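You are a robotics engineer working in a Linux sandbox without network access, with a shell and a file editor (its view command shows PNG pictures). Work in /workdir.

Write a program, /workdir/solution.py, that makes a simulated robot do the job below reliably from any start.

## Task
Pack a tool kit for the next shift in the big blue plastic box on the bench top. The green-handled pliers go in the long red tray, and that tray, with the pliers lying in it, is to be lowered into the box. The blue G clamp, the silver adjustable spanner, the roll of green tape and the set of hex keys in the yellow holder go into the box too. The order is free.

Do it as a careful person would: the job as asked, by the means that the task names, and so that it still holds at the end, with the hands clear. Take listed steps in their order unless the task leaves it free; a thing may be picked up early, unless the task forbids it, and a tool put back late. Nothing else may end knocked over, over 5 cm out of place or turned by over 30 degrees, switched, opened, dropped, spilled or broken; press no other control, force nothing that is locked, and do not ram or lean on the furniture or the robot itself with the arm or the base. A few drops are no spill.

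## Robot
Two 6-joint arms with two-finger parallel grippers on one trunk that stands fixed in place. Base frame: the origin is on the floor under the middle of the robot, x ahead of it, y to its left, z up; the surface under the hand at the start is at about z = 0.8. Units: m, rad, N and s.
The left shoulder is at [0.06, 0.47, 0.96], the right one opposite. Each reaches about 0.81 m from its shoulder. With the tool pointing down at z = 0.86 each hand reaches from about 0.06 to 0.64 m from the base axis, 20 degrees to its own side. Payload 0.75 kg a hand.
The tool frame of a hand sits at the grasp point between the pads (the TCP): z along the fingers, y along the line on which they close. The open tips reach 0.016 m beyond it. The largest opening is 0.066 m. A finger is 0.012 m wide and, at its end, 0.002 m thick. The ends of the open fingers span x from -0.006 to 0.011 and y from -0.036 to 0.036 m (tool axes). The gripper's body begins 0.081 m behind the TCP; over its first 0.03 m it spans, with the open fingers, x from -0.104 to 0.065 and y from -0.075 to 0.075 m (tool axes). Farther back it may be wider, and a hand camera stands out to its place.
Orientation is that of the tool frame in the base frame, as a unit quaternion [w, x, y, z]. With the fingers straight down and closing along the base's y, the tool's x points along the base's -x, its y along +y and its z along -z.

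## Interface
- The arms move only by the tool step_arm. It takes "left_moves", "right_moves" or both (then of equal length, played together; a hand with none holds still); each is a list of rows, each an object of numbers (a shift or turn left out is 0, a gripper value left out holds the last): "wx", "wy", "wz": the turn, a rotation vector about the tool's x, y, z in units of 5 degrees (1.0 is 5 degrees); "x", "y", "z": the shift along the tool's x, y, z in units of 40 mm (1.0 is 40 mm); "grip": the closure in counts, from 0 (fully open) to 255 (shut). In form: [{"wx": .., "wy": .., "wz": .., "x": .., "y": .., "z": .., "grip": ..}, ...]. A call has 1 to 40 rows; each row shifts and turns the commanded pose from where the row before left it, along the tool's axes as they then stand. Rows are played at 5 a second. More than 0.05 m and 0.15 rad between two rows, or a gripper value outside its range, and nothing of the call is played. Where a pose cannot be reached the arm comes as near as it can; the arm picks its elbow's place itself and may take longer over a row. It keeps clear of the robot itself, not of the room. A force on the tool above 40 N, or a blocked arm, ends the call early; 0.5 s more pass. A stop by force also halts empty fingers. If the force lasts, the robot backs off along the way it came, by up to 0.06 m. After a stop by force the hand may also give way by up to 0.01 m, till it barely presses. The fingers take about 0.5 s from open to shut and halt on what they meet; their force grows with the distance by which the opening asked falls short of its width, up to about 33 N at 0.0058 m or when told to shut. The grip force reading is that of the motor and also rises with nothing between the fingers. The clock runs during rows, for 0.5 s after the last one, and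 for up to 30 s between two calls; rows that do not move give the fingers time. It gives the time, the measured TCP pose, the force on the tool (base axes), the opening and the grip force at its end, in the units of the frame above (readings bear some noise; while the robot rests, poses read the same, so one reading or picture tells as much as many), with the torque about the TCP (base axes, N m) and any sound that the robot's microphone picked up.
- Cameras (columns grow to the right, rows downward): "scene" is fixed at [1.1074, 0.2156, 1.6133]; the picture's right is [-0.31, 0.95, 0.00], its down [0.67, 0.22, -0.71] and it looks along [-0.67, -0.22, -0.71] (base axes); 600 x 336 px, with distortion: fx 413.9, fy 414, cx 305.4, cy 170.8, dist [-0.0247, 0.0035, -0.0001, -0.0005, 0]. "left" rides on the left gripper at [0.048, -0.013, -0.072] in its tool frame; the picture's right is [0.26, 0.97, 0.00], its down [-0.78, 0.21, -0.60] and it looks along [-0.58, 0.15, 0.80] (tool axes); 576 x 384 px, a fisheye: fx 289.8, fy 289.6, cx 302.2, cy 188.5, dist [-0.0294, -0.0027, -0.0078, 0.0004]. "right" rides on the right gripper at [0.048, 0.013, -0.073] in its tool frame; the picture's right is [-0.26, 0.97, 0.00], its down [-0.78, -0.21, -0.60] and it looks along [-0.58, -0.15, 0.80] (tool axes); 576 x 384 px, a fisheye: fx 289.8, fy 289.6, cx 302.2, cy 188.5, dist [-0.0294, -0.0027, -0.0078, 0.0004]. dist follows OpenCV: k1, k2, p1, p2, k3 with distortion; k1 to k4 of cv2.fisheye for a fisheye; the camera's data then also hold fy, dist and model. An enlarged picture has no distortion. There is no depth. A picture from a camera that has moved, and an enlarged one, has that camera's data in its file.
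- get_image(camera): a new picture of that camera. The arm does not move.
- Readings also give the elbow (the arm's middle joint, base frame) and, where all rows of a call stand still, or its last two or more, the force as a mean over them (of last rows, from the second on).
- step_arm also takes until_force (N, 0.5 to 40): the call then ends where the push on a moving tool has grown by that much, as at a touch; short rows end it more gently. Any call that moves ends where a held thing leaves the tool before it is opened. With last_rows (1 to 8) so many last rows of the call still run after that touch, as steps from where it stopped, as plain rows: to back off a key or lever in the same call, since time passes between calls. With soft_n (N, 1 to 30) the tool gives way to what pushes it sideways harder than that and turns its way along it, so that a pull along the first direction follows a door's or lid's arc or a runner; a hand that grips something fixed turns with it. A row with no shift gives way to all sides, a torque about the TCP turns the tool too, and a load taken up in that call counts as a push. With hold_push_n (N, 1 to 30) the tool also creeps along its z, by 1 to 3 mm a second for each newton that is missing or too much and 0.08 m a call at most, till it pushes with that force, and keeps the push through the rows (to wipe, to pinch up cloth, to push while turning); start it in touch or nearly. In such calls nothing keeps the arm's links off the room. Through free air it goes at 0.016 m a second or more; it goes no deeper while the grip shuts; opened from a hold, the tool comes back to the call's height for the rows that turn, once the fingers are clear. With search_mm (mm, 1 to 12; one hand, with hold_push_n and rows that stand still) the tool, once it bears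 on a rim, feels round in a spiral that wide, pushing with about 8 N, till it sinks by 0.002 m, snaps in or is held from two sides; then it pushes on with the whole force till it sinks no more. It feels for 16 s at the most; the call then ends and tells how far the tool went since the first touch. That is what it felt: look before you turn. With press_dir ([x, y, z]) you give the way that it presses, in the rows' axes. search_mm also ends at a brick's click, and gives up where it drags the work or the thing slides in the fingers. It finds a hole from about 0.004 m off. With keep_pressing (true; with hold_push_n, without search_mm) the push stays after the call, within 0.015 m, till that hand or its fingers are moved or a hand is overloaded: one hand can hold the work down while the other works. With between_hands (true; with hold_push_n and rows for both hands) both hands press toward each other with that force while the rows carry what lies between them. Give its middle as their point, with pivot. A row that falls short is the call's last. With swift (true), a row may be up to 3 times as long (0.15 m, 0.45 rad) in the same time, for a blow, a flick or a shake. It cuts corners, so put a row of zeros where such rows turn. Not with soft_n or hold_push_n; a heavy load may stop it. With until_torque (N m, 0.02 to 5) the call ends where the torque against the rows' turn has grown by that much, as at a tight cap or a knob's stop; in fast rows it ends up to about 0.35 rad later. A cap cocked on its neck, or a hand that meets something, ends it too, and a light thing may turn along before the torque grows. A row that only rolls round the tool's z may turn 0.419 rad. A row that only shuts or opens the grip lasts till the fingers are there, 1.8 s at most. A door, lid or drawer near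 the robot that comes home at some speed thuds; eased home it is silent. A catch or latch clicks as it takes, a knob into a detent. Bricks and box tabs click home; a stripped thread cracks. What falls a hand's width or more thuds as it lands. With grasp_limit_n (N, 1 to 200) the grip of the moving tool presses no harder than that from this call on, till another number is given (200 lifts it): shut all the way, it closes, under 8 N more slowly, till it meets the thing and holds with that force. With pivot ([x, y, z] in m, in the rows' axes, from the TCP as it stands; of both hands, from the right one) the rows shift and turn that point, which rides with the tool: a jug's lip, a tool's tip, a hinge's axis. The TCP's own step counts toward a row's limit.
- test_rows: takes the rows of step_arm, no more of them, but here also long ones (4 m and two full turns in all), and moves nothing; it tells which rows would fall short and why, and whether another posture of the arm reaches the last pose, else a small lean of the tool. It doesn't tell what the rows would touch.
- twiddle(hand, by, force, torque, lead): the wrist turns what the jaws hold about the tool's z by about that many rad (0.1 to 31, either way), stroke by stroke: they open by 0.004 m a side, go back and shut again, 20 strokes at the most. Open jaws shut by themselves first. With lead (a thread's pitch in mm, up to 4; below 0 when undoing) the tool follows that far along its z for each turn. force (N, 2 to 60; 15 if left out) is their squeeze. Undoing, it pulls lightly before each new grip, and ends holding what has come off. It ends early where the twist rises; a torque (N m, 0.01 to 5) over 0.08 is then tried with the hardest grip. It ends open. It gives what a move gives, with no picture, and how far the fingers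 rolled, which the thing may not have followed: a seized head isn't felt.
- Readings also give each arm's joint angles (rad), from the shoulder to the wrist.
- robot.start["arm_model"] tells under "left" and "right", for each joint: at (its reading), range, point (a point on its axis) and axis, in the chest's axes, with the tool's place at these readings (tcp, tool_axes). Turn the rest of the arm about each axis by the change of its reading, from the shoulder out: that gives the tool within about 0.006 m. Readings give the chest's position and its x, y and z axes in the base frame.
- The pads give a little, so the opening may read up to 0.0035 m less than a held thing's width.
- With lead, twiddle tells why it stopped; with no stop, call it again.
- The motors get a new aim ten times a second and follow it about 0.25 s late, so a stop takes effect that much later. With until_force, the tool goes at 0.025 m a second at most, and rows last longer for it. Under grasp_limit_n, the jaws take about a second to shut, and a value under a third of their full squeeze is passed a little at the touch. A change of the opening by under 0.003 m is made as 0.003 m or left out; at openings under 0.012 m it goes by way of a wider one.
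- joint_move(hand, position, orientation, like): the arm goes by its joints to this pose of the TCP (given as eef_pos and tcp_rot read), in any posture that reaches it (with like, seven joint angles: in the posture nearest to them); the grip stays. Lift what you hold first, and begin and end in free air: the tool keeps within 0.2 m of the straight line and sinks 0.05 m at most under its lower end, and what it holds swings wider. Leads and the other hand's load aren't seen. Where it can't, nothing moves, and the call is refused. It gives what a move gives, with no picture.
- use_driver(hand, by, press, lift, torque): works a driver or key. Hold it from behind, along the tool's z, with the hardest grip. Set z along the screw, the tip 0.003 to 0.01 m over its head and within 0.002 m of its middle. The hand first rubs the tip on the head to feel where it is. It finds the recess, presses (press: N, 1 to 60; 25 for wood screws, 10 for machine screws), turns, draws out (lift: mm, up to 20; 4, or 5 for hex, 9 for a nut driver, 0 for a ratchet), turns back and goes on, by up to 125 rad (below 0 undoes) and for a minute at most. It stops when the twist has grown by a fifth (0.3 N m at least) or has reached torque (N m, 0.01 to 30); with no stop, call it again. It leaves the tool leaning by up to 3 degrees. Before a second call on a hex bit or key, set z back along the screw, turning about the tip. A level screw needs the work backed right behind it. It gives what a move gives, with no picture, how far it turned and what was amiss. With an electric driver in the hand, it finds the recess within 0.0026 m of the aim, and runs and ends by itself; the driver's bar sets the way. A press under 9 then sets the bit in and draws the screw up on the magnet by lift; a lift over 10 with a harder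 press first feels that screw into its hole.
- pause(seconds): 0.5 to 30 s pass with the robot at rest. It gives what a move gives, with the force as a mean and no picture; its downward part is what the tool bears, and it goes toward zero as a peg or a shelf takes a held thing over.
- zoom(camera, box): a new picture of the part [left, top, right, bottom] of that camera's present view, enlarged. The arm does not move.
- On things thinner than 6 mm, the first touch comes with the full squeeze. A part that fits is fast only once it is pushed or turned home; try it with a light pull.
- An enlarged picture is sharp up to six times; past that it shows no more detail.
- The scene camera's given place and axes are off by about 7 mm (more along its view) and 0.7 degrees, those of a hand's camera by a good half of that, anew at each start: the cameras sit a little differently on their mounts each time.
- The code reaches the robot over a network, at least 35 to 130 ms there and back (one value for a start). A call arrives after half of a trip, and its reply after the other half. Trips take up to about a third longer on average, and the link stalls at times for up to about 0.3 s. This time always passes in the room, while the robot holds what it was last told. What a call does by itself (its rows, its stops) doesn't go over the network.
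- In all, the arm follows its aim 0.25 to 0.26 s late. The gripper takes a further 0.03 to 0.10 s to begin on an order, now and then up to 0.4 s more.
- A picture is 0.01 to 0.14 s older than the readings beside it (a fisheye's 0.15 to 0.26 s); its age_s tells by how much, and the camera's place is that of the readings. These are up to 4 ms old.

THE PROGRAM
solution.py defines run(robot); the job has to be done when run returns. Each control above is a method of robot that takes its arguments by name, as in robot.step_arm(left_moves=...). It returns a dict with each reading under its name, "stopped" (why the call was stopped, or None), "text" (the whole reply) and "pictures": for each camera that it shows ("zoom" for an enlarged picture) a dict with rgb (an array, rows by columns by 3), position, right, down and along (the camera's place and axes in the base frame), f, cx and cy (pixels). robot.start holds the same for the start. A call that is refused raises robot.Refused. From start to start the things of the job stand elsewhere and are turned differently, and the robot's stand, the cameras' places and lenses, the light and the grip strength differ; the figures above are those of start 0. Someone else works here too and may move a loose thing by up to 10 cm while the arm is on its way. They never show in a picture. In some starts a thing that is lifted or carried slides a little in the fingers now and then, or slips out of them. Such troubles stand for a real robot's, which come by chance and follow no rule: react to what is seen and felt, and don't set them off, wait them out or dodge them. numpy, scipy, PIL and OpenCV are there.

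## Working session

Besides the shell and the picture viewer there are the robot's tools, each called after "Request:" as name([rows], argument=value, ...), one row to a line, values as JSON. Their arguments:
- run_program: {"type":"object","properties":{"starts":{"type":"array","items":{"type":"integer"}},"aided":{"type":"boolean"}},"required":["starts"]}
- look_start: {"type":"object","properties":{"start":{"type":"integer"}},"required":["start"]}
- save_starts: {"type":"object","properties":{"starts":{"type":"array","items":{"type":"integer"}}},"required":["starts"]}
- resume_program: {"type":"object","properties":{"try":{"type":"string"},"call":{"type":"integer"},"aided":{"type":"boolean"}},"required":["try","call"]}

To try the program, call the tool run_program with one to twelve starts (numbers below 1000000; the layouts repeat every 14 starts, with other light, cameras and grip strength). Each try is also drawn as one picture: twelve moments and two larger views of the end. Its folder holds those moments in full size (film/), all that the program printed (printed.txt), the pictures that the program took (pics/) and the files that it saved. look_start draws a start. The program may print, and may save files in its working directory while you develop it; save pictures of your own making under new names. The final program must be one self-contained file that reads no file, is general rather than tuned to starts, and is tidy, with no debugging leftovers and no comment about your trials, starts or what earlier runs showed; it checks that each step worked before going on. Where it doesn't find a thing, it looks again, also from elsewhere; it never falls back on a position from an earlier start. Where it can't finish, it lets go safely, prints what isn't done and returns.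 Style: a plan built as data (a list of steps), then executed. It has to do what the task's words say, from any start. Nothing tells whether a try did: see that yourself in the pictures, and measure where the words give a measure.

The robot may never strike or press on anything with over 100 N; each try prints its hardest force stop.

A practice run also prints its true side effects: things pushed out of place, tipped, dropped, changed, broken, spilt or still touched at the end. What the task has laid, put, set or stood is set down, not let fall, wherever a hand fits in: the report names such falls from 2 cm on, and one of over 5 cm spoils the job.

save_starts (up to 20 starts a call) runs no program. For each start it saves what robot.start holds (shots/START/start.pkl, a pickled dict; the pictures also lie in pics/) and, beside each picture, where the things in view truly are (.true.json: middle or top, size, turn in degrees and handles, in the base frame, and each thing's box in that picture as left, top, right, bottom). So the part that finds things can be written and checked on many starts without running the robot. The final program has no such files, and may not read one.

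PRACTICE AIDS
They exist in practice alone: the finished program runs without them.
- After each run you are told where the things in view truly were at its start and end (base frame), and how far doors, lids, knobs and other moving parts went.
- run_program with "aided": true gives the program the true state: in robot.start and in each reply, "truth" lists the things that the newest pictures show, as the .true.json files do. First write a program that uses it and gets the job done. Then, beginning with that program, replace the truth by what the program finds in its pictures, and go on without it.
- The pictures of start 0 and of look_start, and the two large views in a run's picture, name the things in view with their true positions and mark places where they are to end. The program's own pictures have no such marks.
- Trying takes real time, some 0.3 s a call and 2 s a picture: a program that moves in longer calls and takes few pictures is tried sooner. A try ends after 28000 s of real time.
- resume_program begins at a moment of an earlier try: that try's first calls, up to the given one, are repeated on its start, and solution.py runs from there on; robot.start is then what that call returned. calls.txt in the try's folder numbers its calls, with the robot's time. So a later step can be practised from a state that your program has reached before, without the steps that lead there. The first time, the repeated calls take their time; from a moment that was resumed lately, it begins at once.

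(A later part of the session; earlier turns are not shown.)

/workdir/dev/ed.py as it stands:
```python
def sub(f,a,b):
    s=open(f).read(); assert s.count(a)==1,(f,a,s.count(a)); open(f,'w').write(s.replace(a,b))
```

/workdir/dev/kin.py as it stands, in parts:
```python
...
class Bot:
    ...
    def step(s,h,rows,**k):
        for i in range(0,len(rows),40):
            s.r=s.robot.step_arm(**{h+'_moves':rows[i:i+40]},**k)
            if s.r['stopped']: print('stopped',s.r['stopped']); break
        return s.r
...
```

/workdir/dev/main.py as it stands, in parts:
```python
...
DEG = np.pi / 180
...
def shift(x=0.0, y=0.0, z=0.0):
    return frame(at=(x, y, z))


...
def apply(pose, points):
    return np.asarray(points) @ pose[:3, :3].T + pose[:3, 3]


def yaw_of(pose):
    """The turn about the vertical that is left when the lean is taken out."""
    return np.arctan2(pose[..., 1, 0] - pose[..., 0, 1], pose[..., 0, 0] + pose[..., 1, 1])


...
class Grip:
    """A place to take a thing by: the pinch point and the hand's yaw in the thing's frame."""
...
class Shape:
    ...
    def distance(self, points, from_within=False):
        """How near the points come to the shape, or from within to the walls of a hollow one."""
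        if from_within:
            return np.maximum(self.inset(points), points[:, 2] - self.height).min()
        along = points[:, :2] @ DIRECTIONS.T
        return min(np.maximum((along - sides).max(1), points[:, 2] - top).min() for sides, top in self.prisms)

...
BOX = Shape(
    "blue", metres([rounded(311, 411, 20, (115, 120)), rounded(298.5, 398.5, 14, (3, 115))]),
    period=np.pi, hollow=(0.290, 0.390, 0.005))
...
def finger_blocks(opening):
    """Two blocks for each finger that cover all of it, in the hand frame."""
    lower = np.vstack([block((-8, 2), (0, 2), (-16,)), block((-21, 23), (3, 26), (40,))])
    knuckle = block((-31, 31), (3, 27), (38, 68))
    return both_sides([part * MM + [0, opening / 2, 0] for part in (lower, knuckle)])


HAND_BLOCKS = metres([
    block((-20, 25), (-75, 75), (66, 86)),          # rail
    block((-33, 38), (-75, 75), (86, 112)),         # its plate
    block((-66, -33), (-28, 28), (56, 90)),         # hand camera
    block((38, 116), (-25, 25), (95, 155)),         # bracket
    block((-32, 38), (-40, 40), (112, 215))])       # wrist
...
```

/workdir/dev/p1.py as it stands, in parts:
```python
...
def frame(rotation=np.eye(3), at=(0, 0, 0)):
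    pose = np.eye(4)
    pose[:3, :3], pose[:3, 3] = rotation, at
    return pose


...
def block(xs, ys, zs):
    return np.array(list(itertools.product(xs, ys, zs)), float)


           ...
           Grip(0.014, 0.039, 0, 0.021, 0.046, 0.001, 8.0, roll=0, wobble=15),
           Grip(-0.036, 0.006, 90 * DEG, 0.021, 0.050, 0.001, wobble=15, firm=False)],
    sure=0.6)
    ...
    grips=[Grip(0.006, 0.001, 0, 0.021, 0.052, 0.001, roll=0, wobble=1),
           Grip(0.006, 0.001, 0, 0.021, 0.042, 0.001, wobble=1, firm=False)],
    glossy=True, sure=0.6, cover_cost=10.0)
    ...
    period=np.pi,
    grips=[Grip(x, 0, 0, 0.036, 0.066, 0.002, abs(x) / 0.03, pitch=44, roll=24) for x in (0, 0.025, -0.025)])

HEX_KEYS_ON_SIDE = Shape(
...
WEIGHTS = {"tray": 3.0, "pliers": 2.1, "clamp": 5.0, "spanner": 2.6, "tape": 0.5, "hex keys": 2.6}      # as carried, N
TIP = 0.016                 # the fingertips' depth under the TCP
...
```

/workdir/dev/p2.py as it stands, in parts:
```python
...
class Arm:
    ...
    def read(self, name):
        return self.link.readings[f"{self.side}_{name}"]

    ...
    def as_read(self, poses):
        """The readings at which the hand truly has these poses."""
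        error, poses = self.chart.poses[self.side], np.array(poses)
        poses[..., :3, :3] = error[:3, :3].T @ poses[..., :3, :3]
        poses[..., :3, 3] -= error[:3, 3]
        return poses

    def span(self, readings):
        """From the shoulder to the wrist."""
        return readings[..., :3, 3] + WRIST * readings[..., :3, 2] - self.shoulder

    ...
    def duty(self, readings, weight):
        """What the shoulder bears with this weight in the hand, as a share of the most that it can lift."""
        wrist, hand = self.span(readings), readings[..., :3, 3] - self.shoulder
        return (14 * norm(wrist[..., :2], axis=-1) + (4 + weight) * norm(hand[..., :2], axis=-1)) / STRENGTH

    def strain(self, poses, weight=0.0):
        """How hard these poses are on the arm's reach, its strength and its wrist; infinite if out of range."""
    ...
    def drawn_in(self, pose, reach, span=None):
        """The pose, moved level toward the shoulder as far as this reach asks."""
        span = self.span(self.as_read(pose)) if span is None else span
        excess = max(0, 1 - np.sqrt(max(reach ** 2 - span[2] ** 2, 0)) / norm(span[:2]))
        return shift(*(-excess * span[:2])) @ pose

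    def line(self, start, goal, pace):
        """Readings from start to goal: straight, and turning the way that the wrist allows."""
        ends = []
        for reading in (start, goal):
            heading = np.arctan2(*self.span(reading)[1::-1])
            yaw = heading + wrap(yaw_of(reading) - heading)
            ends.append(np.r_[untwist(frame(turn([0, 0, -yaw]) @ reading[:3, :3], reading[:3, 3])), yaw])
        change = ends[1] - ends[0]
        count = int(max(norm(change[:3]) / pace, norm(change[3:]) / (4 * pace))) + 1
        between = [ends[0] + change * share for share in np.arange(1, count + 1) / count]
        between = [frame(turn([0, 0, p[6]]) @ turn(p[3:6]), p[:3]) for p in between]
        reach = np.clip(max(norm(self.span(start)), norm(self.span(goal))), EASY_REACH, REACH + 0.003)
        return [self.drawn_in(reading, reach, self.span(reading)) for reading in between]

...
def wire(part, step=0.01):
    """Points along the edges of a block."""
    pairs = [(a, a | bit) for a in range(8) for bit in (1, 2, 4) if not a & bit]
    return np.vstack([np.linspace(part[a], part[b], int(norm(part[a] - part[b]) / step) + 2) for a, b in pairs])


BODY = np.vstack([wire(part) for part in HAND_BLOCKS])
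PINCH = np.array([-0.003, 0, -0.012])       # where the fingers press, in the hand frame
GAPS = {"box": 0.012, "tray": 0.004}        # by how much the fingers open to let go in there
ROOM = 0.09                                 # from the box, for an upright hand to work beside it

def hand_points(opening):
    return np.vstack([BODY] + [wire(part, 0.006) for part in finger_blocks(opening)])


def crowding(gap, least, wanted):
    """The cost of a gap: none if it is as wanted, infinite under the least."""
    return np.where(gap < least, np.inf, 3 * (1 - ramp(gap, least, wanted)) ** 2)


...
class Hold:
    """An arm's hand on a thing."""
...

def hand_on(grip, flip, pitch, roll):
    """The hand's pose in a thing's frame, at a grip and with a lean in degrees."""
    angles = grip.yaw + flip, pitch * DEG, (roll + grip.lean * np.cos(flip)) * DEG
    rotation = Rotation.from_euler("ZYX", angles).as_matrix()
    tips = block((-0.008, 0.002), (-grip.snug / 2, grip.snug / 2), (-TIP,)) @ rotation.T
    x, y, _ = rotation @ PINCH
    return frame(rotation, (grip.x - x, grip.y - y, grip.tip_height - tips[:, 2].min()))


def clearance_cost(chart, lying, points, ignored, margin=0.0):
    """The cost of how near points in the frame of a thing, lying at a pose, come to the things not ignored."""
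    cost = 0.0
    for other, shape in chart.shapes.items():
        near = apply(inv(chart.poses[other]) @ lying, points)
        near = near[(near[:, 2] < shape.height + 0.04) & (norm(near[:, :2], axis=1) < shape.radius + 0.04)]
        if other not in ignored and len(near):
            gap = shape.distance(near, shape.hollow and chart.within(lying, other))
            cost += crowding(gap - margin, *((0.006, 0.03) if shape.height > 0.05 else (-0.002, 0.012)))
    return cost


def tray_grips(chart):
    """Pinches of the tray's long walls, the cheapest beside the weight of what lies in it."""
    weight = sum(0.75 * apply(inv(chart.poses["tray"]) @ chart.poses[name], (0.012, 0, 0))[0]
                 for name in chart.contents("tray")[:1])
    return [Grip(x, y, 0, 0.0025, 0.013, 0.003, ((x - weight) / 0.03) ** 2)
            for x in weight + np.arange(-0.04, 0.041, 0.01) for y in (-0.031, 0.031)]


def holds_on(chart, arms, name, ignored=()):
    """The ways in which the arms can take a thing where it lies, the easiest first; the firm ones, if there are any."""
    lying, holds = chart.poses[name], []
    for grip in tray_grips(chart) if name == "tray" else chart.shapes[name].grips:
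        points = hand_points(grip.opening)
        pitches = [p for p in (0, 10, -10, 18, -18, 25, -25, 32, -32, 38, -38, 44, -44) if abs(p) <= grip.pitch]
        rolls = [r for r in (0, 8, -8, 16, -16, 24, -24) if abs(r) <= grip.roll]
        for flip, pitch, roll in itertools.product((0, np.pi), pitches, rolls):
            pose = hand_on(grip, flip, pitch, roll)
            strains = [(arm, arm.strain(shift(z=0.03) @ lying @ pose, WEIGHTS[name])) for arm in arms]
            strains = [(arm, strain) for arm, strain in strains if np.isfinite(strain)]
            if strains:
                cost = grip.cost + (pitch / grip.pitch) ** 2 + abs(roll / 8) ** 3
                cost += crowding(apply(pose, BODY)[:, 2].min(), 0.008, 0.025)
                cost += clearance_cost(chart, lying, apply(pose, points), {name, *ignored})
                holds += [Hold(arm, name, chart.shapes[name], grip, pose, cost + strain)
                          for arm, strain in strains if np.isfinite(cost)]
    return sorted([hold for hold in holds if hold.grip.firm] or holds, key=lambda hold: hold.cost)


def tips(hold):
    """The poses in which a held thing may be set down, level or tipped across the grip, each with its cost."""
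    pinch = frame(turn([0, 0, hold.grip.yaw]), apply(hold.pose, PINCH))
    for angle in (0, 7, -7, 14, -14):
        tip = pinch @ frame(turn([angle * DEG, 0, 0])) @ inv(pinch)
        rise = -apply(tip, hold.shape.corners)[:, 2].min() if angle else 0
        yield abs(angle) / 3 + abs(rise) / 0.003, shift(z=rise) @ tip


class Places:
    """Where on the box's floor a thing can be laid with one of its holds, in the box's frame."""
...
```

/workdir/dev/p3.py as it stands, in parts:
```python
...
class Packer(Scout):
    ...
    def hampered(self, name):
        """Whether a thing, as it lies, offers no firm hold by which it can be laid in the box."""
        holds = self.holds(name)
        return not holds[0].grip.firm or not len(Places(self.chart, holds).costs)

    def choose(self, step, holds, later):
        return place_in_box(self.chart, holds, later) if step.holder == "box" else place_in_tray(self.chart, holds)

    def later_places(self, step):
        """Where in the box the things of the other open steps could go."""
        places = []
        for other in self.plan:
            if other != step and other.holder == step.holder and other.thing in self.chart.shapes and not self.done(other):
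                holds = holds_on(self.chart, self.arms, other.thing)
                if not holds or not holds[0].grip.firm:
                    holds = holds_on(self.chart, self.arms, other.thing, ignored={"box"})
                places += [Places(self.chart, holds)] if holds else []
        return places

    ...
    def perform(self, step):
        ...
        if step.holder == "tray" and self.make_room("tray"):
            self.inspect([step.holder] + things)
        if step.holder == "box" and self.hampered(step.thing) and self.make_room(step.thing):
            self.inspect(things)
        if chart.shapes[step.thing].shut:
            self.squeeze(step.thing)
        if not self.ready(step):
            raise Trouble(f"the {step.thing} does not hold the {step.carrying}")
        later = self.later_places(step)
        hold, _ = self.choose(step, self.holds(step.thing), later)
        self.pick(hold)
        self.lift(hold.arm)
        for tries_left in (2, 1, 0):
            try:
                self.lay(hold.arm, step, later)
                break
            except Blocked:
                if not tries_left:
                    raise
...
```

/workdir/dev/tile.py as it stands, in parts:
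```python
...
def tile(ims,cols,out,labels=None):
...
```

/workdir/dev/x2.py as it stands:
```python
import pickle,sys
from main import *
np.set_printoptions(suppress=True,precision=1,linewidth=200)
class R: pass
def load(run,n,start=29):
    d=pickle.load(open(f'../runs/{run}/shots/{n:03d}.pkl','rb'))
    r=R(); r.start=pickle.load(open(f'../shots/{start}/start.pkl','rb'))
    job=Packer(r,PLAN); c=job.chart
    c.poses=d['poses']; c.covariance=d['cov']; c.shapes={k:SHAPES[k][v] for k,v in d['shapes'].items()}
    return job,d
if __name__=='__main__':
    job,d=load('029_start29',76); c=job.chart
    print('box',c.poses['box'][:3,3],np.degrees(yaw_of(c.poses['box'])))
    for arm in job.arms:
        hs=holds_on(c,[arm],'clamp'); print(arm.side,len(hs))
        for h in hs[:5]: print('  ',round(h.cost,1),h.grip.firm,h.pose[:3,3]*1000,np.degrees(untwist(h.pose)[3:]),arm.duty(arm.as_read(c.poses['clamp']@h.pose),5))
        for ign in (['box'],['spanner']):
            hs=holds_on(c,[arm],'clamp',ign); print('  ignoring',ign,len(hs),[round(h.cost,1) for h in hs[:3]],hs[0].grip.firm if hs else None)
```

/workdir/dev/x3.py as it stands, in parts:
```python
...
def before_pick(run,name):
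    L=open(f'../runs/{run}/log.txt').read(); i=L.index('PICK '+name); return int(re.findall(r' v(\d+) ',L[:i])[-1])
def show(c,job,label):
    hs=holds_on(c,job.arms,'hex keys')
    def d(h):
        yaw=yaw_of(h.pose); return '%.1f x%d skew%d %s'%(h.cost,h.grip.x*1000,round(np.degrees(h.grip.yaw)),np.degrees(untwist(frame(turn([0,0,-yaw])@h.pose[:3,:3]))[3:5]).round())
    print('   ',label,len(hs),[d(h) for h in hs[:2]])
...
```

```bash
cd /workdir/dev; cat > x4.py <<'X'
import re,sys,time
from x2 import *
def before_pick(run,name):
    L=open(f'../runs/{run}/log.txt').read(); i=L.index('PICK '+name); return int(re.findall(r' v(\d+) ',L[:i])[-1])
job,d=load('029_start29',before_pick('029_start29','hex keys'),1); c=job.chart; arm=job.arms[0]
P=c.poses['hex keys']; print(P[:3,3],np.degrees(yaw_of(P)),c.poses['box'][:3,3],np.degrees(yaw_of(c.poses['box'])),arm.shoulder)
parts=[wire(p,.004) for p in HAND_BLOCKS]+[np.vstack([wire(p,.004) for p in finger_blocks(.066)])]
rows=[]
for x in (-.04,-.025,0,.025,.04):
  for skew in (-30,-20,-10,0,10,20,30,40):
    g=Grip(x,0,skew*DEG,.036,.066,.002,pitch=44,roll=24)
    for flip in (0,np.pi):
      for pitch in range(-44,45,2):
        for roll in range(-24,25,4):
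            h=hand_on(g,flip,pitch,roll); r=arm.as_read(shift(z=.03)@P@h); L=norm(arm.span(r))
            if L>.6 or not np.isfinite(arm.strain(arm.drawn_in(shift(z=.03)@P@h,.58))): continue
            T=inv(c.poses['box'])@P@h
            gaps=[BOX.distance(apply(T,p)) for p in parts]
            rows.append((x,skew,flip,pitch,roll,L,arm.duty(r,2.6),*gaps))
R=np.array(rows); pickle.dump(R,open('x4.pkl','wb'))
for Lmax in (.588,.6):
  print('reach',Lmax,' cols: x skew flip pitch roll L duty | rail plate camera bracket wrist fingers')
  for roll in (0,8,16):
    for skew in (-20,-10,0,10,20,30):
        s=R[(abs(R[:,4])<=roll)&(R[:,1]==skew)&(R[:,5]<Lmax)&(abs(R[:,0])<.03)]
        if len(s): b=s[s[:,7:].min(1).argmax()]; print('  ',(b*[1000,1,1,1,1,1000,100]+[0]*7 if 0 else b*np.r_[1000,1,1,1,1,1000,100,[1000]*6]).round().astype(int))
X
python x4.py
```

```text
[0.7 0.3 0.8] 2.8920623319153553 [0.4 0.1 0.8] -0.6706371262806994 [0.1 0.5 1. ]
reach 0.588  cols: x skew flip pitch roll L duty | rail plate camera bracket wrist fingers
   [ 25 -20   0 -30   0 584 101  17  -6  16  51   4  21]
   [ 25 -10   0 -30   0 584 101  28   4  -1  51  -1  29]
   [ 25   0   0 -32   0 582 101  35  10  -6  49  -1  36]
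   [ 25  10   0 -34   0 584 101  35  10  -5  48   1  42]
   [ 25  20   0 -38   0 586 101  28   2 -10  38  -2  33]
   [  0  30   0 -36   0 585 100   4 -21 -31  26 -20   7]
   [ 25 -20   0 -30  -8 588 101  17  -5  28  64  24  21]
   [ 25 -10   0 -30  -4 583 101  26   2   5  55   2  28]
   [ 25   0   0 -28  -8 587 101  38  14  -1  61   7  37]
   [ 25  10   0 -30  -8 583 101  39  15  -2  55   7  41]
   [ 25  20   0 -32  -8 583 101  36  12  -4  51   9  45]
   [ 25  30   0 -36  -8 584 101  28   2 -11  39  -1  31]
   [ 25 -20   0 -32 -16 588 101  16   6  37  80  41  23]
   [ 25 -10   0 -30  -4 583 101  26   2   5  55   2  28]
   [ 25   0   0 -28 -16 582 101  34  10  10  71  15  34]
   [ 25  10   0 -26 -16 584 101  43  19   1  70  14  41]
   [ 25  20   0 -26 -16 583 101  44  21   1  65  15  47]
   [ 25  30   0 -26 -16 586 101  41  18  -1  61  19  44]
reach 0.6  cols: x skew flip pitch roll L duty | rail plate camera bracket wrist fingers
   [ 25 -20   0 -26   0 598 102  23   0  16  59   8  25]
   [ 25 -10   0 -26   0 599 103  33  10   2  60   6  33]
   [ 25   0   0 -28   0 595 102  40  17  -2  58   7  40]
   [ 25  10   0 -30   0 596 102  40  16  -2  55   9  46]
   [ 25  20   0 -34   0 596 102  33   8  -7  45   3  37]
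   [ 25  30   0 -40   0 599 103  21  -6 -10  33 -19  24]
   [ 25 -20   0 -26  -4 600 103  22   1  23  65  16  25]
   [ 25 -10   0 -26  -8 596 102  31   8  13  68  14  31]
   [ 25   0   0 -26  -8 594 102  41  18   1  66  10  39]
   [ 25  10   0 -26  -8 595 102  44  21   2  66  14  45]
   [ 25  20   0 -26  -8 599 103  44  21   2  65  20  50]
   [ 25  30   0 -30  -8 597 102  36  11  -6  51   7  36]
   [ 25 -20   0 -30 -16 594 102  19   7  38  82  42  25]
   [ 25 -10   0 -26  -8 596 102  31   8  13  68  14  31]
   [ 25   0   0 -24 -16 596 102  40  18  12  81  21  38]
   [ 25  10   0 -22 -16 597 102  49  26   6  81  21  46]
   [ 25  20   0 -22 -16 595 102  50  28   6  77  23  51]
   [ 25  30   0 -22 -16 596 102  47  25   3  73  26  48]
```

```bash
cd /workdir/dev; for r in 021_start15 021_start24 030_start66 030_start57 030_start43; do echo "== $r slips: $(grep -c 'slipped' ../runs/$r/log.txt)"; awk '/PICK hex/{n++} n==1&&/grip 255/{p=1} p{print; k++} /TROUBLE/&&p{exit} k>7{exit}' ../runs/$r/log.txt | grep -v "track" | cut -c1-150; done
```

```text
== 021_start15 slips: 2
[ 630.6]    #425 l2 F [-3  1 -7] w 37.4 grip 255 gf 26.3
[ 632.8]    #426 l8 F [  7  -2 -10] w 37.1 -> (698.2 294.8 868.3 | -15.2 -25.9 yaw 0.4) miss [-1.4  0.1 -8.5] 0.4 L581 b15.1/3.3
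[ 633.9]   v76 held 1.00/0.44 in hand (-29.5 1.3 -18.2 | 9.5 23.5 yaw 1.9) world (678.3 289.6 832.1 | -6.6 -1.8 yaw 1.0)
[ 633.9] LAY
[ 633.9] CHOSE hex keys 1 (48.0 12.0 5.0 | 0.0 0.0 yaw 30.0) L 542
[ 637.6]    TEXT ['stopped in row 12 (left hand): the held thing left the tool; the commanded pose is now the measured one']
[ 637.6] TROUBLE the hex keys slipped out of the fingers
== 021_start24 slips: 1
[ 557.6]    #385 l2 F [20 -4 -6] w 36.5 grip 255 gf 32.1
[ 559.9]    TEXT ['stopped in row 7 (left hand): the held thing left the tool; the commanded pose is now the measured one']
[ 559.9] TROUBLE the hex keys slipped out of the fingers
== 030_start66 slips: 1
[ 548.7]    #396 l2 F [ 8 -1 -6] w 37.3 grip 255 gf 31.9
[ 550.8]    #397 l8 F [ -1   0 -12] w 36.0 -> (661.3 279.9 868.8 | -13.9 -32.7 yaw -8.0) miss [-3.   0.9 -6.9] 0.9 L528 b15.4/3.3 D93
[ 551.9]   v73 held 0.96/0.66 in hand (5.2 1.6 -43.6 | 3.5 40.7 yaw -0.9) world (684.8 269.2 829.3 | -9.2 8.1 yaw -12.5)
[ 554.1]    TEXT ['stopped in row 5 (left hand): the held thing left the tool; the commanded pose is now the measured one']
[ 554.1] TROUBLE the hex keys slipped out of the fingers
== 030_start57 slips: 2
[ 619.9]    #446 l2 F [0 0 6] w 40.3 grip 255 gf 32.6
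[ 622.6]    TEXT ['stopped in row 9 (left hand): the held thing left the tool; the commanded pose is now the measured one']
[ 622.6] TROUBLE the hex keys slipped out of the fingers
== 030_start43 slips: 0
[ 529.4]    #385 l2 F [2 0 1] w 36.7 grip 255 gf 25.2
[ 531.8]    #386 l9 F [ -1  -1 -11] w 35.9 -> (699.4 288.6 867.5 | -14.4 -25.3 yaw -0.5) miss [-1.3 -0.1 -1.9] 0.3 L587 b14.9/3.2 D101
[ 532.9]   v74 held 1.00/0.41 in hand (-30.5 0.2 -19.9 | 3.4 17.5 yaw 1.6) world (679.3 282.4 836.2 | -11.6 -7.6 yaw -0.6)
[ 537.8]    #389 l21 F [29 -5 -1] w 35.9 -> (637.5 301.1 992.7 | -14.6 -25.2 yaw -0.7) miss [-1.2  1.2  1.8] 1.2 L556 b15.4/3.3 D90
[ 538.9]   v75 held 0.91/0.42 in hand (-30.5 0.0 -19.8 | 3.0 17.2 yaw 1.8) world (617.3 295.9 964.2 | -11.9 -8.8 yaw -0.1)
[ 538.9] LAY
[ 538.9] CHOSE hex keys 1 (72.0 120.0 5.0 | 0.0 0.0 yaw 75.0) L 546
[ 543.6]    #392 l19 F [-21  16  -8] w 35.9 -> (517.5 210.9 994.2 | -14.6 -25.3 yaw 74.2) miss [ 0.  -0.4  4.1] 0.2 L555 b1.6/-10.5 D86
```

```bash
cd /workdir/dev; cat pl.sh; cat plan2.py | head -80; cat mc.py
```

```text
(python plan2.py 0 1 2 3 4 5 6 > /tmp/a.txt 2>&1 & python plan2.py 7 8 9 10 11 12 13 > /tmp/b.txt 2>&1; wait); cat /tmp/a.txt /tmp/b.txt | sed 's/plie:[^|]*| //; s/ASIDE tray[^|]*| //; s/ g([^)]*)//g; s/ c[0-9.]* / /g'; python -c "
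import cv2,numpy as np
cv2.imwrite('t.png',np.vstack([cv2.imread('t0.png'),cv2.imread('t7.png')]))"
from plan import *
ims=[]; import os; ASIDE=os.environ.get("ASIDE")
for s in (map(int,sys.argv[1:]) if sys.argv[1:] else range(14)):
    job=setup(s); c=job.chart; out=[]; t=time.process_time()
    for step in PLAN:
        try:
            for n in ([step.holder] if step.holder=='tray' else [step.thing] if not job.holds(step.thing)[0].grip.firm else []):
                if 0<room_beside(c,n,c.poses[n])<ROOM:
                    r=place_aside(c,holds_on(c,job.arms,n))
                    if not r: out.append('NO ASIDE '+n); continue
                    h,P=r; out.append(f'ASIDE {n} {desc(h)} {((P-c.poses[n])[:2,3]*1000).round()} {np.degrees(wrap(yaw_of(P)-yaw_of(c.poses[n]))):.0f}'); c.poses[n]=P
            hold,seat=job.choose(step,holds_on(c,job.arms,step.thing),job.later_places(step))
        except Trouble as e: out.append(str(e)); continue
        new=c.poses[step.holder]@flat(*seat[:2,3],yaw_of(seat),.003 if step.holder=='tray' else .005)
        P=c.poses[step.holder]@seat@hold.pose
        gap=BOX.distance(apply(inv(c.poses['box'])@P,hand_points(hold.grip.width+.012)),step.holder=='box')
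        out.append(f"{step.thing[:4]}: {desc(hold)} L{norm(hold.arm.span(c.poses[step.thing]@hold.pose))*1000:.0f}/{norm(hold.arm.span(shift(z=.14)@P))*1000:.0f} D{100*hold.arm.duty(c.poses[step.thing]@hold.pose,WEIGHTS[step.thing]):.0f}/{100*hold.arm.duty(P,WEIGHTS[step.thing]):.0f} b{gap*1000:.0f}"+(f' TIP{np.degrees(np.arccos(min(1,seat[2,2]))):.0f}' if seat[2,2]<.999 and step.holder=='box' else ''))
        if step.carrying: c.poses['pliers']=new@inv(c.poses['tray'])@c.poses['pliers']
        c.poses[step.thing]=new; job.made.add(step)
    print(s,' | '.join(out),all(map(job.done,PLAN)),'%.0fs'%(time.process_time()-t))
    im=np.full((300,240,3),255,np.uint8)
    for n in c.shapes:
        for part in c.shapes[n].parts:
            p=hull(apply(shift(*-c.poses['box'][:3,3])@c.poses[n],part)); cv2.polylines(im,[np.c_[120-p[:,1]*650,150-p[:,0]*650].astype(np.int32)],True,(0,0,0))
    ims.append(im)
tile(ims,7,f't{sys.argv[1]}.png')
from plan import *
import collections
rng=np.random.default_rng(int(sys.argv[1])); N=int(sys.argv[2]); MOVE=len(sys.argv)>3
bad=collections.Counter(); tot=collections.Counter()
for s in range(int(sys.argv[1])%2,14,2):
    job=setup(s); c=job.chart; base=dict(c.poses); shapes=dict(c.shapes)
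    for k in range(N):
        for n in ['tray','spanner','clamp','hex keys','tape']:
            c.poses=dict(base); c.shapes=dict(shapes)
            for other in ['pliers','tray','spanner','clamp','hex keys','tape']:
                if other==n: break
                c.forget(other)
            for side in SIDES: c.poses[side]=twist(np.r_[rng.normal(0,.004,3),rng.normal(0,2.5*DEG,3)])
            note=''
            if MOVE:
                while True:
                    a=rng.uniform(0,7); r=rng.uniform(.04,.1); P=nudge(base[n],flat(r*np.cos(a),r*np.sin(a),rng.uniform(-.5,.5)))
                    rim=apply(P,walk(hull(c.shapes[n].corners)*[1,1,0],.008)[0])
                    if rim[:,0].min()>.25 and all(c.shapes[o].distance(apply(inv(c.poses[o]),rim))>(.015 if o=='box' else .01) for o in c.shapes if o!=n): break
                c.poses[n]=P; note='at %s gap %.0f'%(P[:2,3].round(2),1000*BOX.distance(apply(inv(c.poses['box']),rim)))
            tot[n]+=1
            try:
                hs=job.holds(n)
                if not hs[0].grip.firm and 0<room_beside(c,n,c.poses[n])<ROOM:
                    r=place_aside(c,hs)
                    if r: c.poses[n]=r[1]; hs=job.holds(n)
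                if not hs[0].grip.firm: print(s,n,'makeshift',note)
                P=Places(c,hs)
                if not len(P.costs): raise Trouble('no place')
                if P.costs.min()>25: print(s,n,'cost %.0f'%P.costs.min(),note)
            except Trouble as e:
                bad[n]+=1; print(s,n,e,note)
print(bad,tot)
```

```bash
cd /workdir/dev; python - <<'X'
from ed import sub
s=open('p2.py').read()
a=s.index('def hand_on('); b=s.index('def clearance_cost(')
s=s[:a]+'''def hand_on(grip, flips, pitches, rolls):
    """The hand's poses in a thing's frame, at a grip and with these leans in degrees."""
    angles = np.c_[grip.yaw + flips, pitches * DEG, (rolls + grip.lean * np.cos(flips)) * DEG]
    tips = block((-0.008, 0.002), (-grip.snug / 2, grip.snug / 2), (-TIP,))
    poses = []
    for rotation in Rotation.from_euler("ZYX", angles).as_matrix():
        x, y, _ = rotation @ PINCH
        poses.append(frame(rotation, (grip.x - x, grip.y - y, grip.tip_height - (tips @ rotation[2]).min())))
    return np.array(poses)


'''+s[b:]
a=s.index('def holds_on('); b=s.index('def tips(')
s=s[:a]+'''def holds_on(chart, arms, name, ignored=()):
    """The ways in which the arms can take a thing where it lies, the easiest first."""
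    lying, shape, holds = chart.poses[name], chart.shapes[name], []
    for grip in tray_grips(chart) if name == "tray" else shape.grips:
        leans = (LEANS[np.abs(LEANS) <= limit] for limit in (grip.pitch, grip.roll))
        flips, pitches, rolls = (column.ravel() for column in np.meshgrid((0, np.pi), *leans))
        poses, points = hand_on(grip, flips, pitches, rolls), hand_points(grip.opening)
        costs = grip.cost + (pitches / grip.pitch) ** 2 + np.abs(rolls / 8) ** 3
        costs += crowding((poses[:, 2, :3] @ BODY.T).min(1) + poses[:, 2, 3], 0.008, 0.025)
        ways = [way for arm in arms for way in zip(
            costs + arm.strain(shift(z=0.03) @ lying @ poses, WEIGHTS[name]), itertools.repeat(arm), poses)]
        ways = sorted((way for way in ways if np.isfinite(way[0])), key=lambda way: way[0])
        found = (Hold(arm, name, shape, grip, pose,
                      cost + clearance_cost(chart, lying, apply(pose, points), {name, *ignored}))
                 for cost, arm, pose in ways)
        holds += itertools.islice((hold for hold in found if np.isfinite(hold.cost)), 60)
    return sorted(holds, key=lambda hold: hold.cost)


def firm(holds):
    return [hold for hold in holds if hold.grip.firm]


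'''+s[b:]
open('p2.py','w').write(s)
sub('p2.py','''ROOM = 0.09  ''','''LEANS = np.array(sorted({way * angle for angle in (0, 8, 12, 16, 20, 24, 28, 32, 38, 44) for way in (1, -1)}))
AWKWARD = 9.0                               # the cost from which a thing is better moved and taken anew
ROOM = 0.09  ''')
sub('p2.py','''            cost += crowding(gap - margin, *((0.006, 0.03) if shape.height > 0.05 else (-0.002, 0.012)))
''','''            if shape is BOX:
                cost += crowding(gap - margin, 0, 0.034) + 5 * crowding(gap - margin, 0, 0.009)
            else:
                cost += crowding(gap - margin, -0.002, 0.012)
''')
sub('p2.py','''        between = [ends[0] + change * share for share in np.arange(1, count + 1) / count]
''','''        shares = np.tile(np.arange(1, count + 1)[:, None] / count, 7)
        if abs(change[2]) > norm(change[:2]):
            shares[:, :2] = shares[:, :2] ** 2 if change[2] > 0 else 1 - (1 - shares[:, :2]) ** 2
        between = ends[0] + change * shares
''')
sub('p2.py','''"""Readings from start to goal: straight, and turning the way that the wrist allows."""''','''"""Readings from start to goal, turning the way that the wrist allows; a steep way is upright at its foot."""''')
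sub('p1.py','''    grips=[Grip(x, 0, 0, 0.036, 0.066, 0.002, abs(x) / 0.03, pitch=44, roll=24) for x in (0, 0.025, -0.025)])
''','''    grips=[Grip(x, 0, skew * DEG, 0.036, 0.066, 0.002, (x / 0.025) ** 2 + abs(skew) / 6, pitch=44, roll=roll, firm=firm)
           for x, roll, firm in ((0, 16, True), (0.022, 16, True), (-0.022, 16, True),
                                 (0.038, 24, False), (-0.038, 24, False)) for skew in (0, 10, -10)])
''')
sub('p1.py','0.050, 0.001, wobble=15, firm=False)','0.050, 0.001, 3.0, wobble=15, firm=False)')
sub('p1.py','0.042, 0.001, wobble=1, firm=False)','0.042, 0.001, 3.0, wobble=1, firm=False)')
sub('p3.py','''        """Whether a thing, as it lies, offers no firm hold by which it can be laid in the box."""
        holds = self.holds(name)
        return not holds[0].grip.firm or not len(Places(self.chart, holds).costs)
''','''        """Whether a thing, as it lies, offers no firm hold by which it is easily laid in the box."""
        holds = firm(self.holds(name))
        return not holds or Places(self.chart, holds).costs.min(initial=np.inf) > AWKWARD
''')
sub('p3.py','''                holds = holds_on(self.chart, self.arms, other.thing)
                if not holds or not holds[0].grip.firm:
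                    holds = holds_on(self.chart, self.arms, other.thing, ignored={"box"})
''','''                holds = firm(holds_on(self.chart, self.arms, other.thing))
                if not holds or holds[0].cost > AWKWARD:
                    holds = firm(holds_on(self.chart, self.arms, other.thing, ignored={"box"}))
''')
sub('p3.py','''        later = self.later_places(step)
        hold, _ = self.choose(step, self.holds(step.thing), later)
''','''        later, holds = self.later_places(step), self.holds(step.thing)
        hold, _ = self.choose(step, firm(holds) or holds, later)
''')
s=open('plan2.py').read()
s=s.replace("[step.thing] if not job.holds(step.thing)[0].grip.firm else []","[step.thing] if job.hampered(step.thing) else []")
s=s.replace("hold,seat=job.choose(step,holds_on(c,job.arms,step.thing),job.later_places(step))","hs=job.holds(step.thing); hs=firm(hs) or hs; hold,seat=job.choose(step,hs,job.later_places(step)); best=Places(c,hs).costs.min() if step.holder=='box' else 0")
s=s.replace('b{gap*1000:.0f}"','b{gap*1000:.0f} C{best:.1f}"')
open('plan2.py','w').write(s)
X
grep -n "def desc" -A4 plan.py; grep -n "pitch=25" p1.py; sh mk.sh; sh pl.sh
```

```text
21:def desc(h):
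22-    e=Rotation.from_matrix(h.pose[:3,:3]).as_euler('ZYX',degrees=True)
23-    return f"{h.arm.side[0]} g({h.grip.x*1000:.0f},{h.grip.y*1000:.0f}) p{e[1]:.0f} r{e[2]:.0f} c{h.cost:.1f}"
24-if __name__=='__main__':
25-  for s in range(14):
284:    Grip(0.010, 0, 0, 0.047, 0.066, 0.003, pitch=25, roll=0),
285:    Grip(0.010, 0, 0, 0.047, 0.056, 0.003, 2.0, pitch=25, roll=0),
286:    Grip(0.030, 0, 0, 0.032, 0.040, 0.004, 12.0, pitch=25, roll=0)])
0 tray: l p-28 r-8 L416/534 D75/89 b19 C2.6 | span: r p-20 r0 L333/557 D58/90 b45 C0.0 | clam: r p-20 r8 L335/520 D67/95 b20 C0.5 | hex : l p-28 r8 L441/574 D78/90 b10 C0.6 | tape: r p-32 r0 L517/560 D80/83 b33 C0.3 True 36s
1 tray: l p28 r-8 L477/494 D77/81 b11 C1.9 | span: r p-32 r0 L328/567 D58/95 b12 C0.9 | ASIDE clamp r p-24 r0 [ -0. -60.] -30 | clam: r p-28 r8 L413/524 D81/97 b10 C7.8 | ASIDE hex keys l p-28 r-16 [24. 36.] 0 | hex : l p-28 r-8 L559/538 D98/82 b40 C6.3 | tape: r p-38 r8 L578/572 D90/86 b16 C4.7 TIP7 True 32s
2 tray: l p32 r0 L527/553 D84/93 b17 C3.3 | span: r p-24 r0 L283/564 D50/90 b31 C0.5 | clam: r p0 r-8 L456/555 D86/97 b10 C5.9 | hex : l p-32 r8 L543/556 D94/93 b33 C2.7 | tape: r p-32 r0 L461/552 D72/81 b22 C0.3 True 33s
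3 tray: l p28 r0 L471/560 D75/93 b17 C2.0 | span: r p38 r0 L560/549 D87/91 b10 C0.3 | clam: r p-16 r-8 L411/516 D78/93 b22 C0.5 | hex : l p-32 r8 L519/563 D92/95 b26 C0.9 | tape: r p-32 r0 L560/553 D87/82 b30 C0.9 True 29s
4 tray: l p28 r-8 L477/549 D76/91 b15 C2.0 | span: r p38 r0 L477/587 D73/98 b9 C8.1 | ASIDE clamp r p-20 r0 [  0. -72.] -15 | clam: r p-32 r8 L332/559 D66/105 b8 C16.0 | hex : l p-32 r-8 L545/540 D95/89 b37 C3.5 | tape: r p-38 r8 L569/542 D89/80 b10 C4.4 TIP7 True 24s
5 tray: l p0 r0 L350/553 D58/87 b17 C1.9 | span: r p-24 r0 L253/571 D45/93 b30 C0.5 TIP7 | ASIDE clamp r p24 r0 [ -0. -60.] 0 | clam: r p-20 r8 L291/524 D59/95 b8 C4.3 | hex : l p-32 r-8 L420/564 D75/94 b29 C0.0 | tape: r p-28 r-8 L529/566 D82/84 b10 C0.5 True 34s
6 tray: l p-24 r0 L347/540 D62/89 b17 C2.5 | span: r p-20 r0 L330/553 D58/88 b12 C0.7 | clam: r p-20 r8 L348/531 D69/97 b8 C7.7 | hex : l p-32 r8 L539/561 D94/94 b26 C2.5 | tape: r p-32 r0 L499/545 D78/80 b29 C0.5 True 27s
7 tray: l p16 r-8 L372/550 D60/88 b17 C1.9 | span: r p-38 r0 L403/578 D72/96 b11 C0.7 | clam: r p-12 r-8 L306/541 D58/97 b10 C4.0 | hex : l p-32 r0 L461/545 D81/91 b37 C0.0 | tape: r p-32 r0 L536/553 D83/82 b25 C0.6 True 33s
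8 tray: l p32 r-8 L318/552 D56/92 b17 C2.4 | span: r p-12 r0 L439/569 D75/91 b12 C0.2 | clam: r p-8 r-8 L489/519 D90/91 b10 C0.5 | hex : l p-32 r0 L501/553 D88/90 b33 C0.3 | tape: r p-38 r-8 L566/575 D89/87 b21 C2.7 True 31s
9 tray: l p-20 r0 L299/431 D54/68 b31 C1.9 | span: r p-16 r0 L223/553 D39/88 b25 C0.1 | clam: r p-8 r-8 L330/518 D61/91 b20 C0.1 | hex : l p-16 r0 L420/530 D72/84 b20 C0.0 | tape: r p-24 r8 L570/554 D88/81 b20 C3.9 True 32s
10 tray: l p16 r0 L428/543 D69/88 b17 C2.0 | span: r p-32 r0 L269/560 D48/92 b11 C2.4 | ASIDE clamp r p20 r0 [ -0. -60.] 0 | clam: r p-20 r8 L364/566 D72/103 b8 C17.3 | hex : l p-32 r-8 L529/561 D93/94 b26 C5.4 | tape: r p-38 r8 L533/579 D84/85 b23 C2.0 TIP7 True 27s
11 tray: l p-28 r-8 L299/564 D55/95 b19 C4.3 | span: r p-20 r0 L300/553 D53/90 b33 C0.0 | ASIDE clamp r p12 r0 [  0. -60.] 0 | clam: r p-16 r8 L298/529 D59/96 b20 C0.0 | hex : l p-38 r8 L541/563 D96/96 b22 C6.3 | tape: r p-32 r0 L558/447 D87/65 b25 C0.9 True 26s
12 tray: l p32 r0 L529/560 D85/94 b17 C3.4 | span: r p38 r0 L489/558 D75/93 b40 C0.1 | clam: r p-20 r8 L335/509 D67/91 b19 C0.3 | hex : l p8 r-12 L560/550 D95/86 b21 C3.9 | tape: r p-32 r0 L505/540 D79/80 b24 C0.3 True 34s
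13 tray: l p-20 r8 L317/536 D57/86 b19 C2.1 | span: r p-16 r0 L286/578 D50/94 b13 C0.4 TIP14 | clam: r p-16 r-8 L394/524 D76/94 b20 C1.6 | hex : l p-32 r-8 L545/547 D96/89 b24 C1.8 | tape: r p-44 r0 L575/568 D90/86 b40 C6.2 True 21s
```

```bash
cd /workdir/dev; ls; wc -l p1.py p2.py p3.py; cat mk.sh; cat ../solution.py
```

```text
__pycache__
a.txt
b.txt
b0.py
b1.py
b2.py
b3.py
b4.py
b4_clamp.pkl
b4_spanner.pkl
b5.py
b6.py
bench_clamp.pkl
bench_spanner.pkl
c1.py
c2.py
c3.py
c4.py
c5.py
c6.py
c7.py
c8.py
c9.py
cams.pkl
devlog.py
ed.py
err.pkl
exp1.py
exp2.py
h1.py
h2.py
h3.py
h4.py
h5.py
h6.py
h7.py
hex.pkl
index.pkl
j1.py
j2.py
j3.py
j4.py
j5.py
kin.py
lg.sh
load.py
m0.png
m1.png
m2.png
main.py
main_020.py
mc.py
mk.sh
mont.py
p1.bak
p1.py
p2.bak
p2.py
p3.bak
p3.py
pl.sh
pl_a.txt
pl_b.txt
plan.py
plan2.py
probe1.py
q1.py
q2.py
q3.py
q4.py
q5.py
q6.py
q7.py
q8.py
q9.py
r1.py
rect.py
resume.py
s1.py
sm.sh
spn.pkl
t.png
t0.png
t1.png
t1.py
t2.png
t3.png
t4.png
t7.png
tile.py
tr.sh
v1.py
v2.py
v3.py
v4.py
v5.py
variants.py
vis.py
w1.py
w10.py
w2.py
w2a.txt
w2b.txt
w3.py
w4.py
w5.py
w6.py
w7.py
w8.py
w9.py
x1.py
x2.py
x3.py
x4.pkl
x4.py
zooms.pkl
  591 p1.py
  678 p2.py
  491 p3.py
 1760 total
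cd /workdir/dev; cat p1.py p2.py p3.py > main.py; python -c "import devlog"
cat > ../solution.py <<'X'
import sys; sys.path.insert(0,'/workdir/dev')
from devlog import run
X
import sys; sys.path.insert(0,'/workdir/dev')
from devlog import run
```

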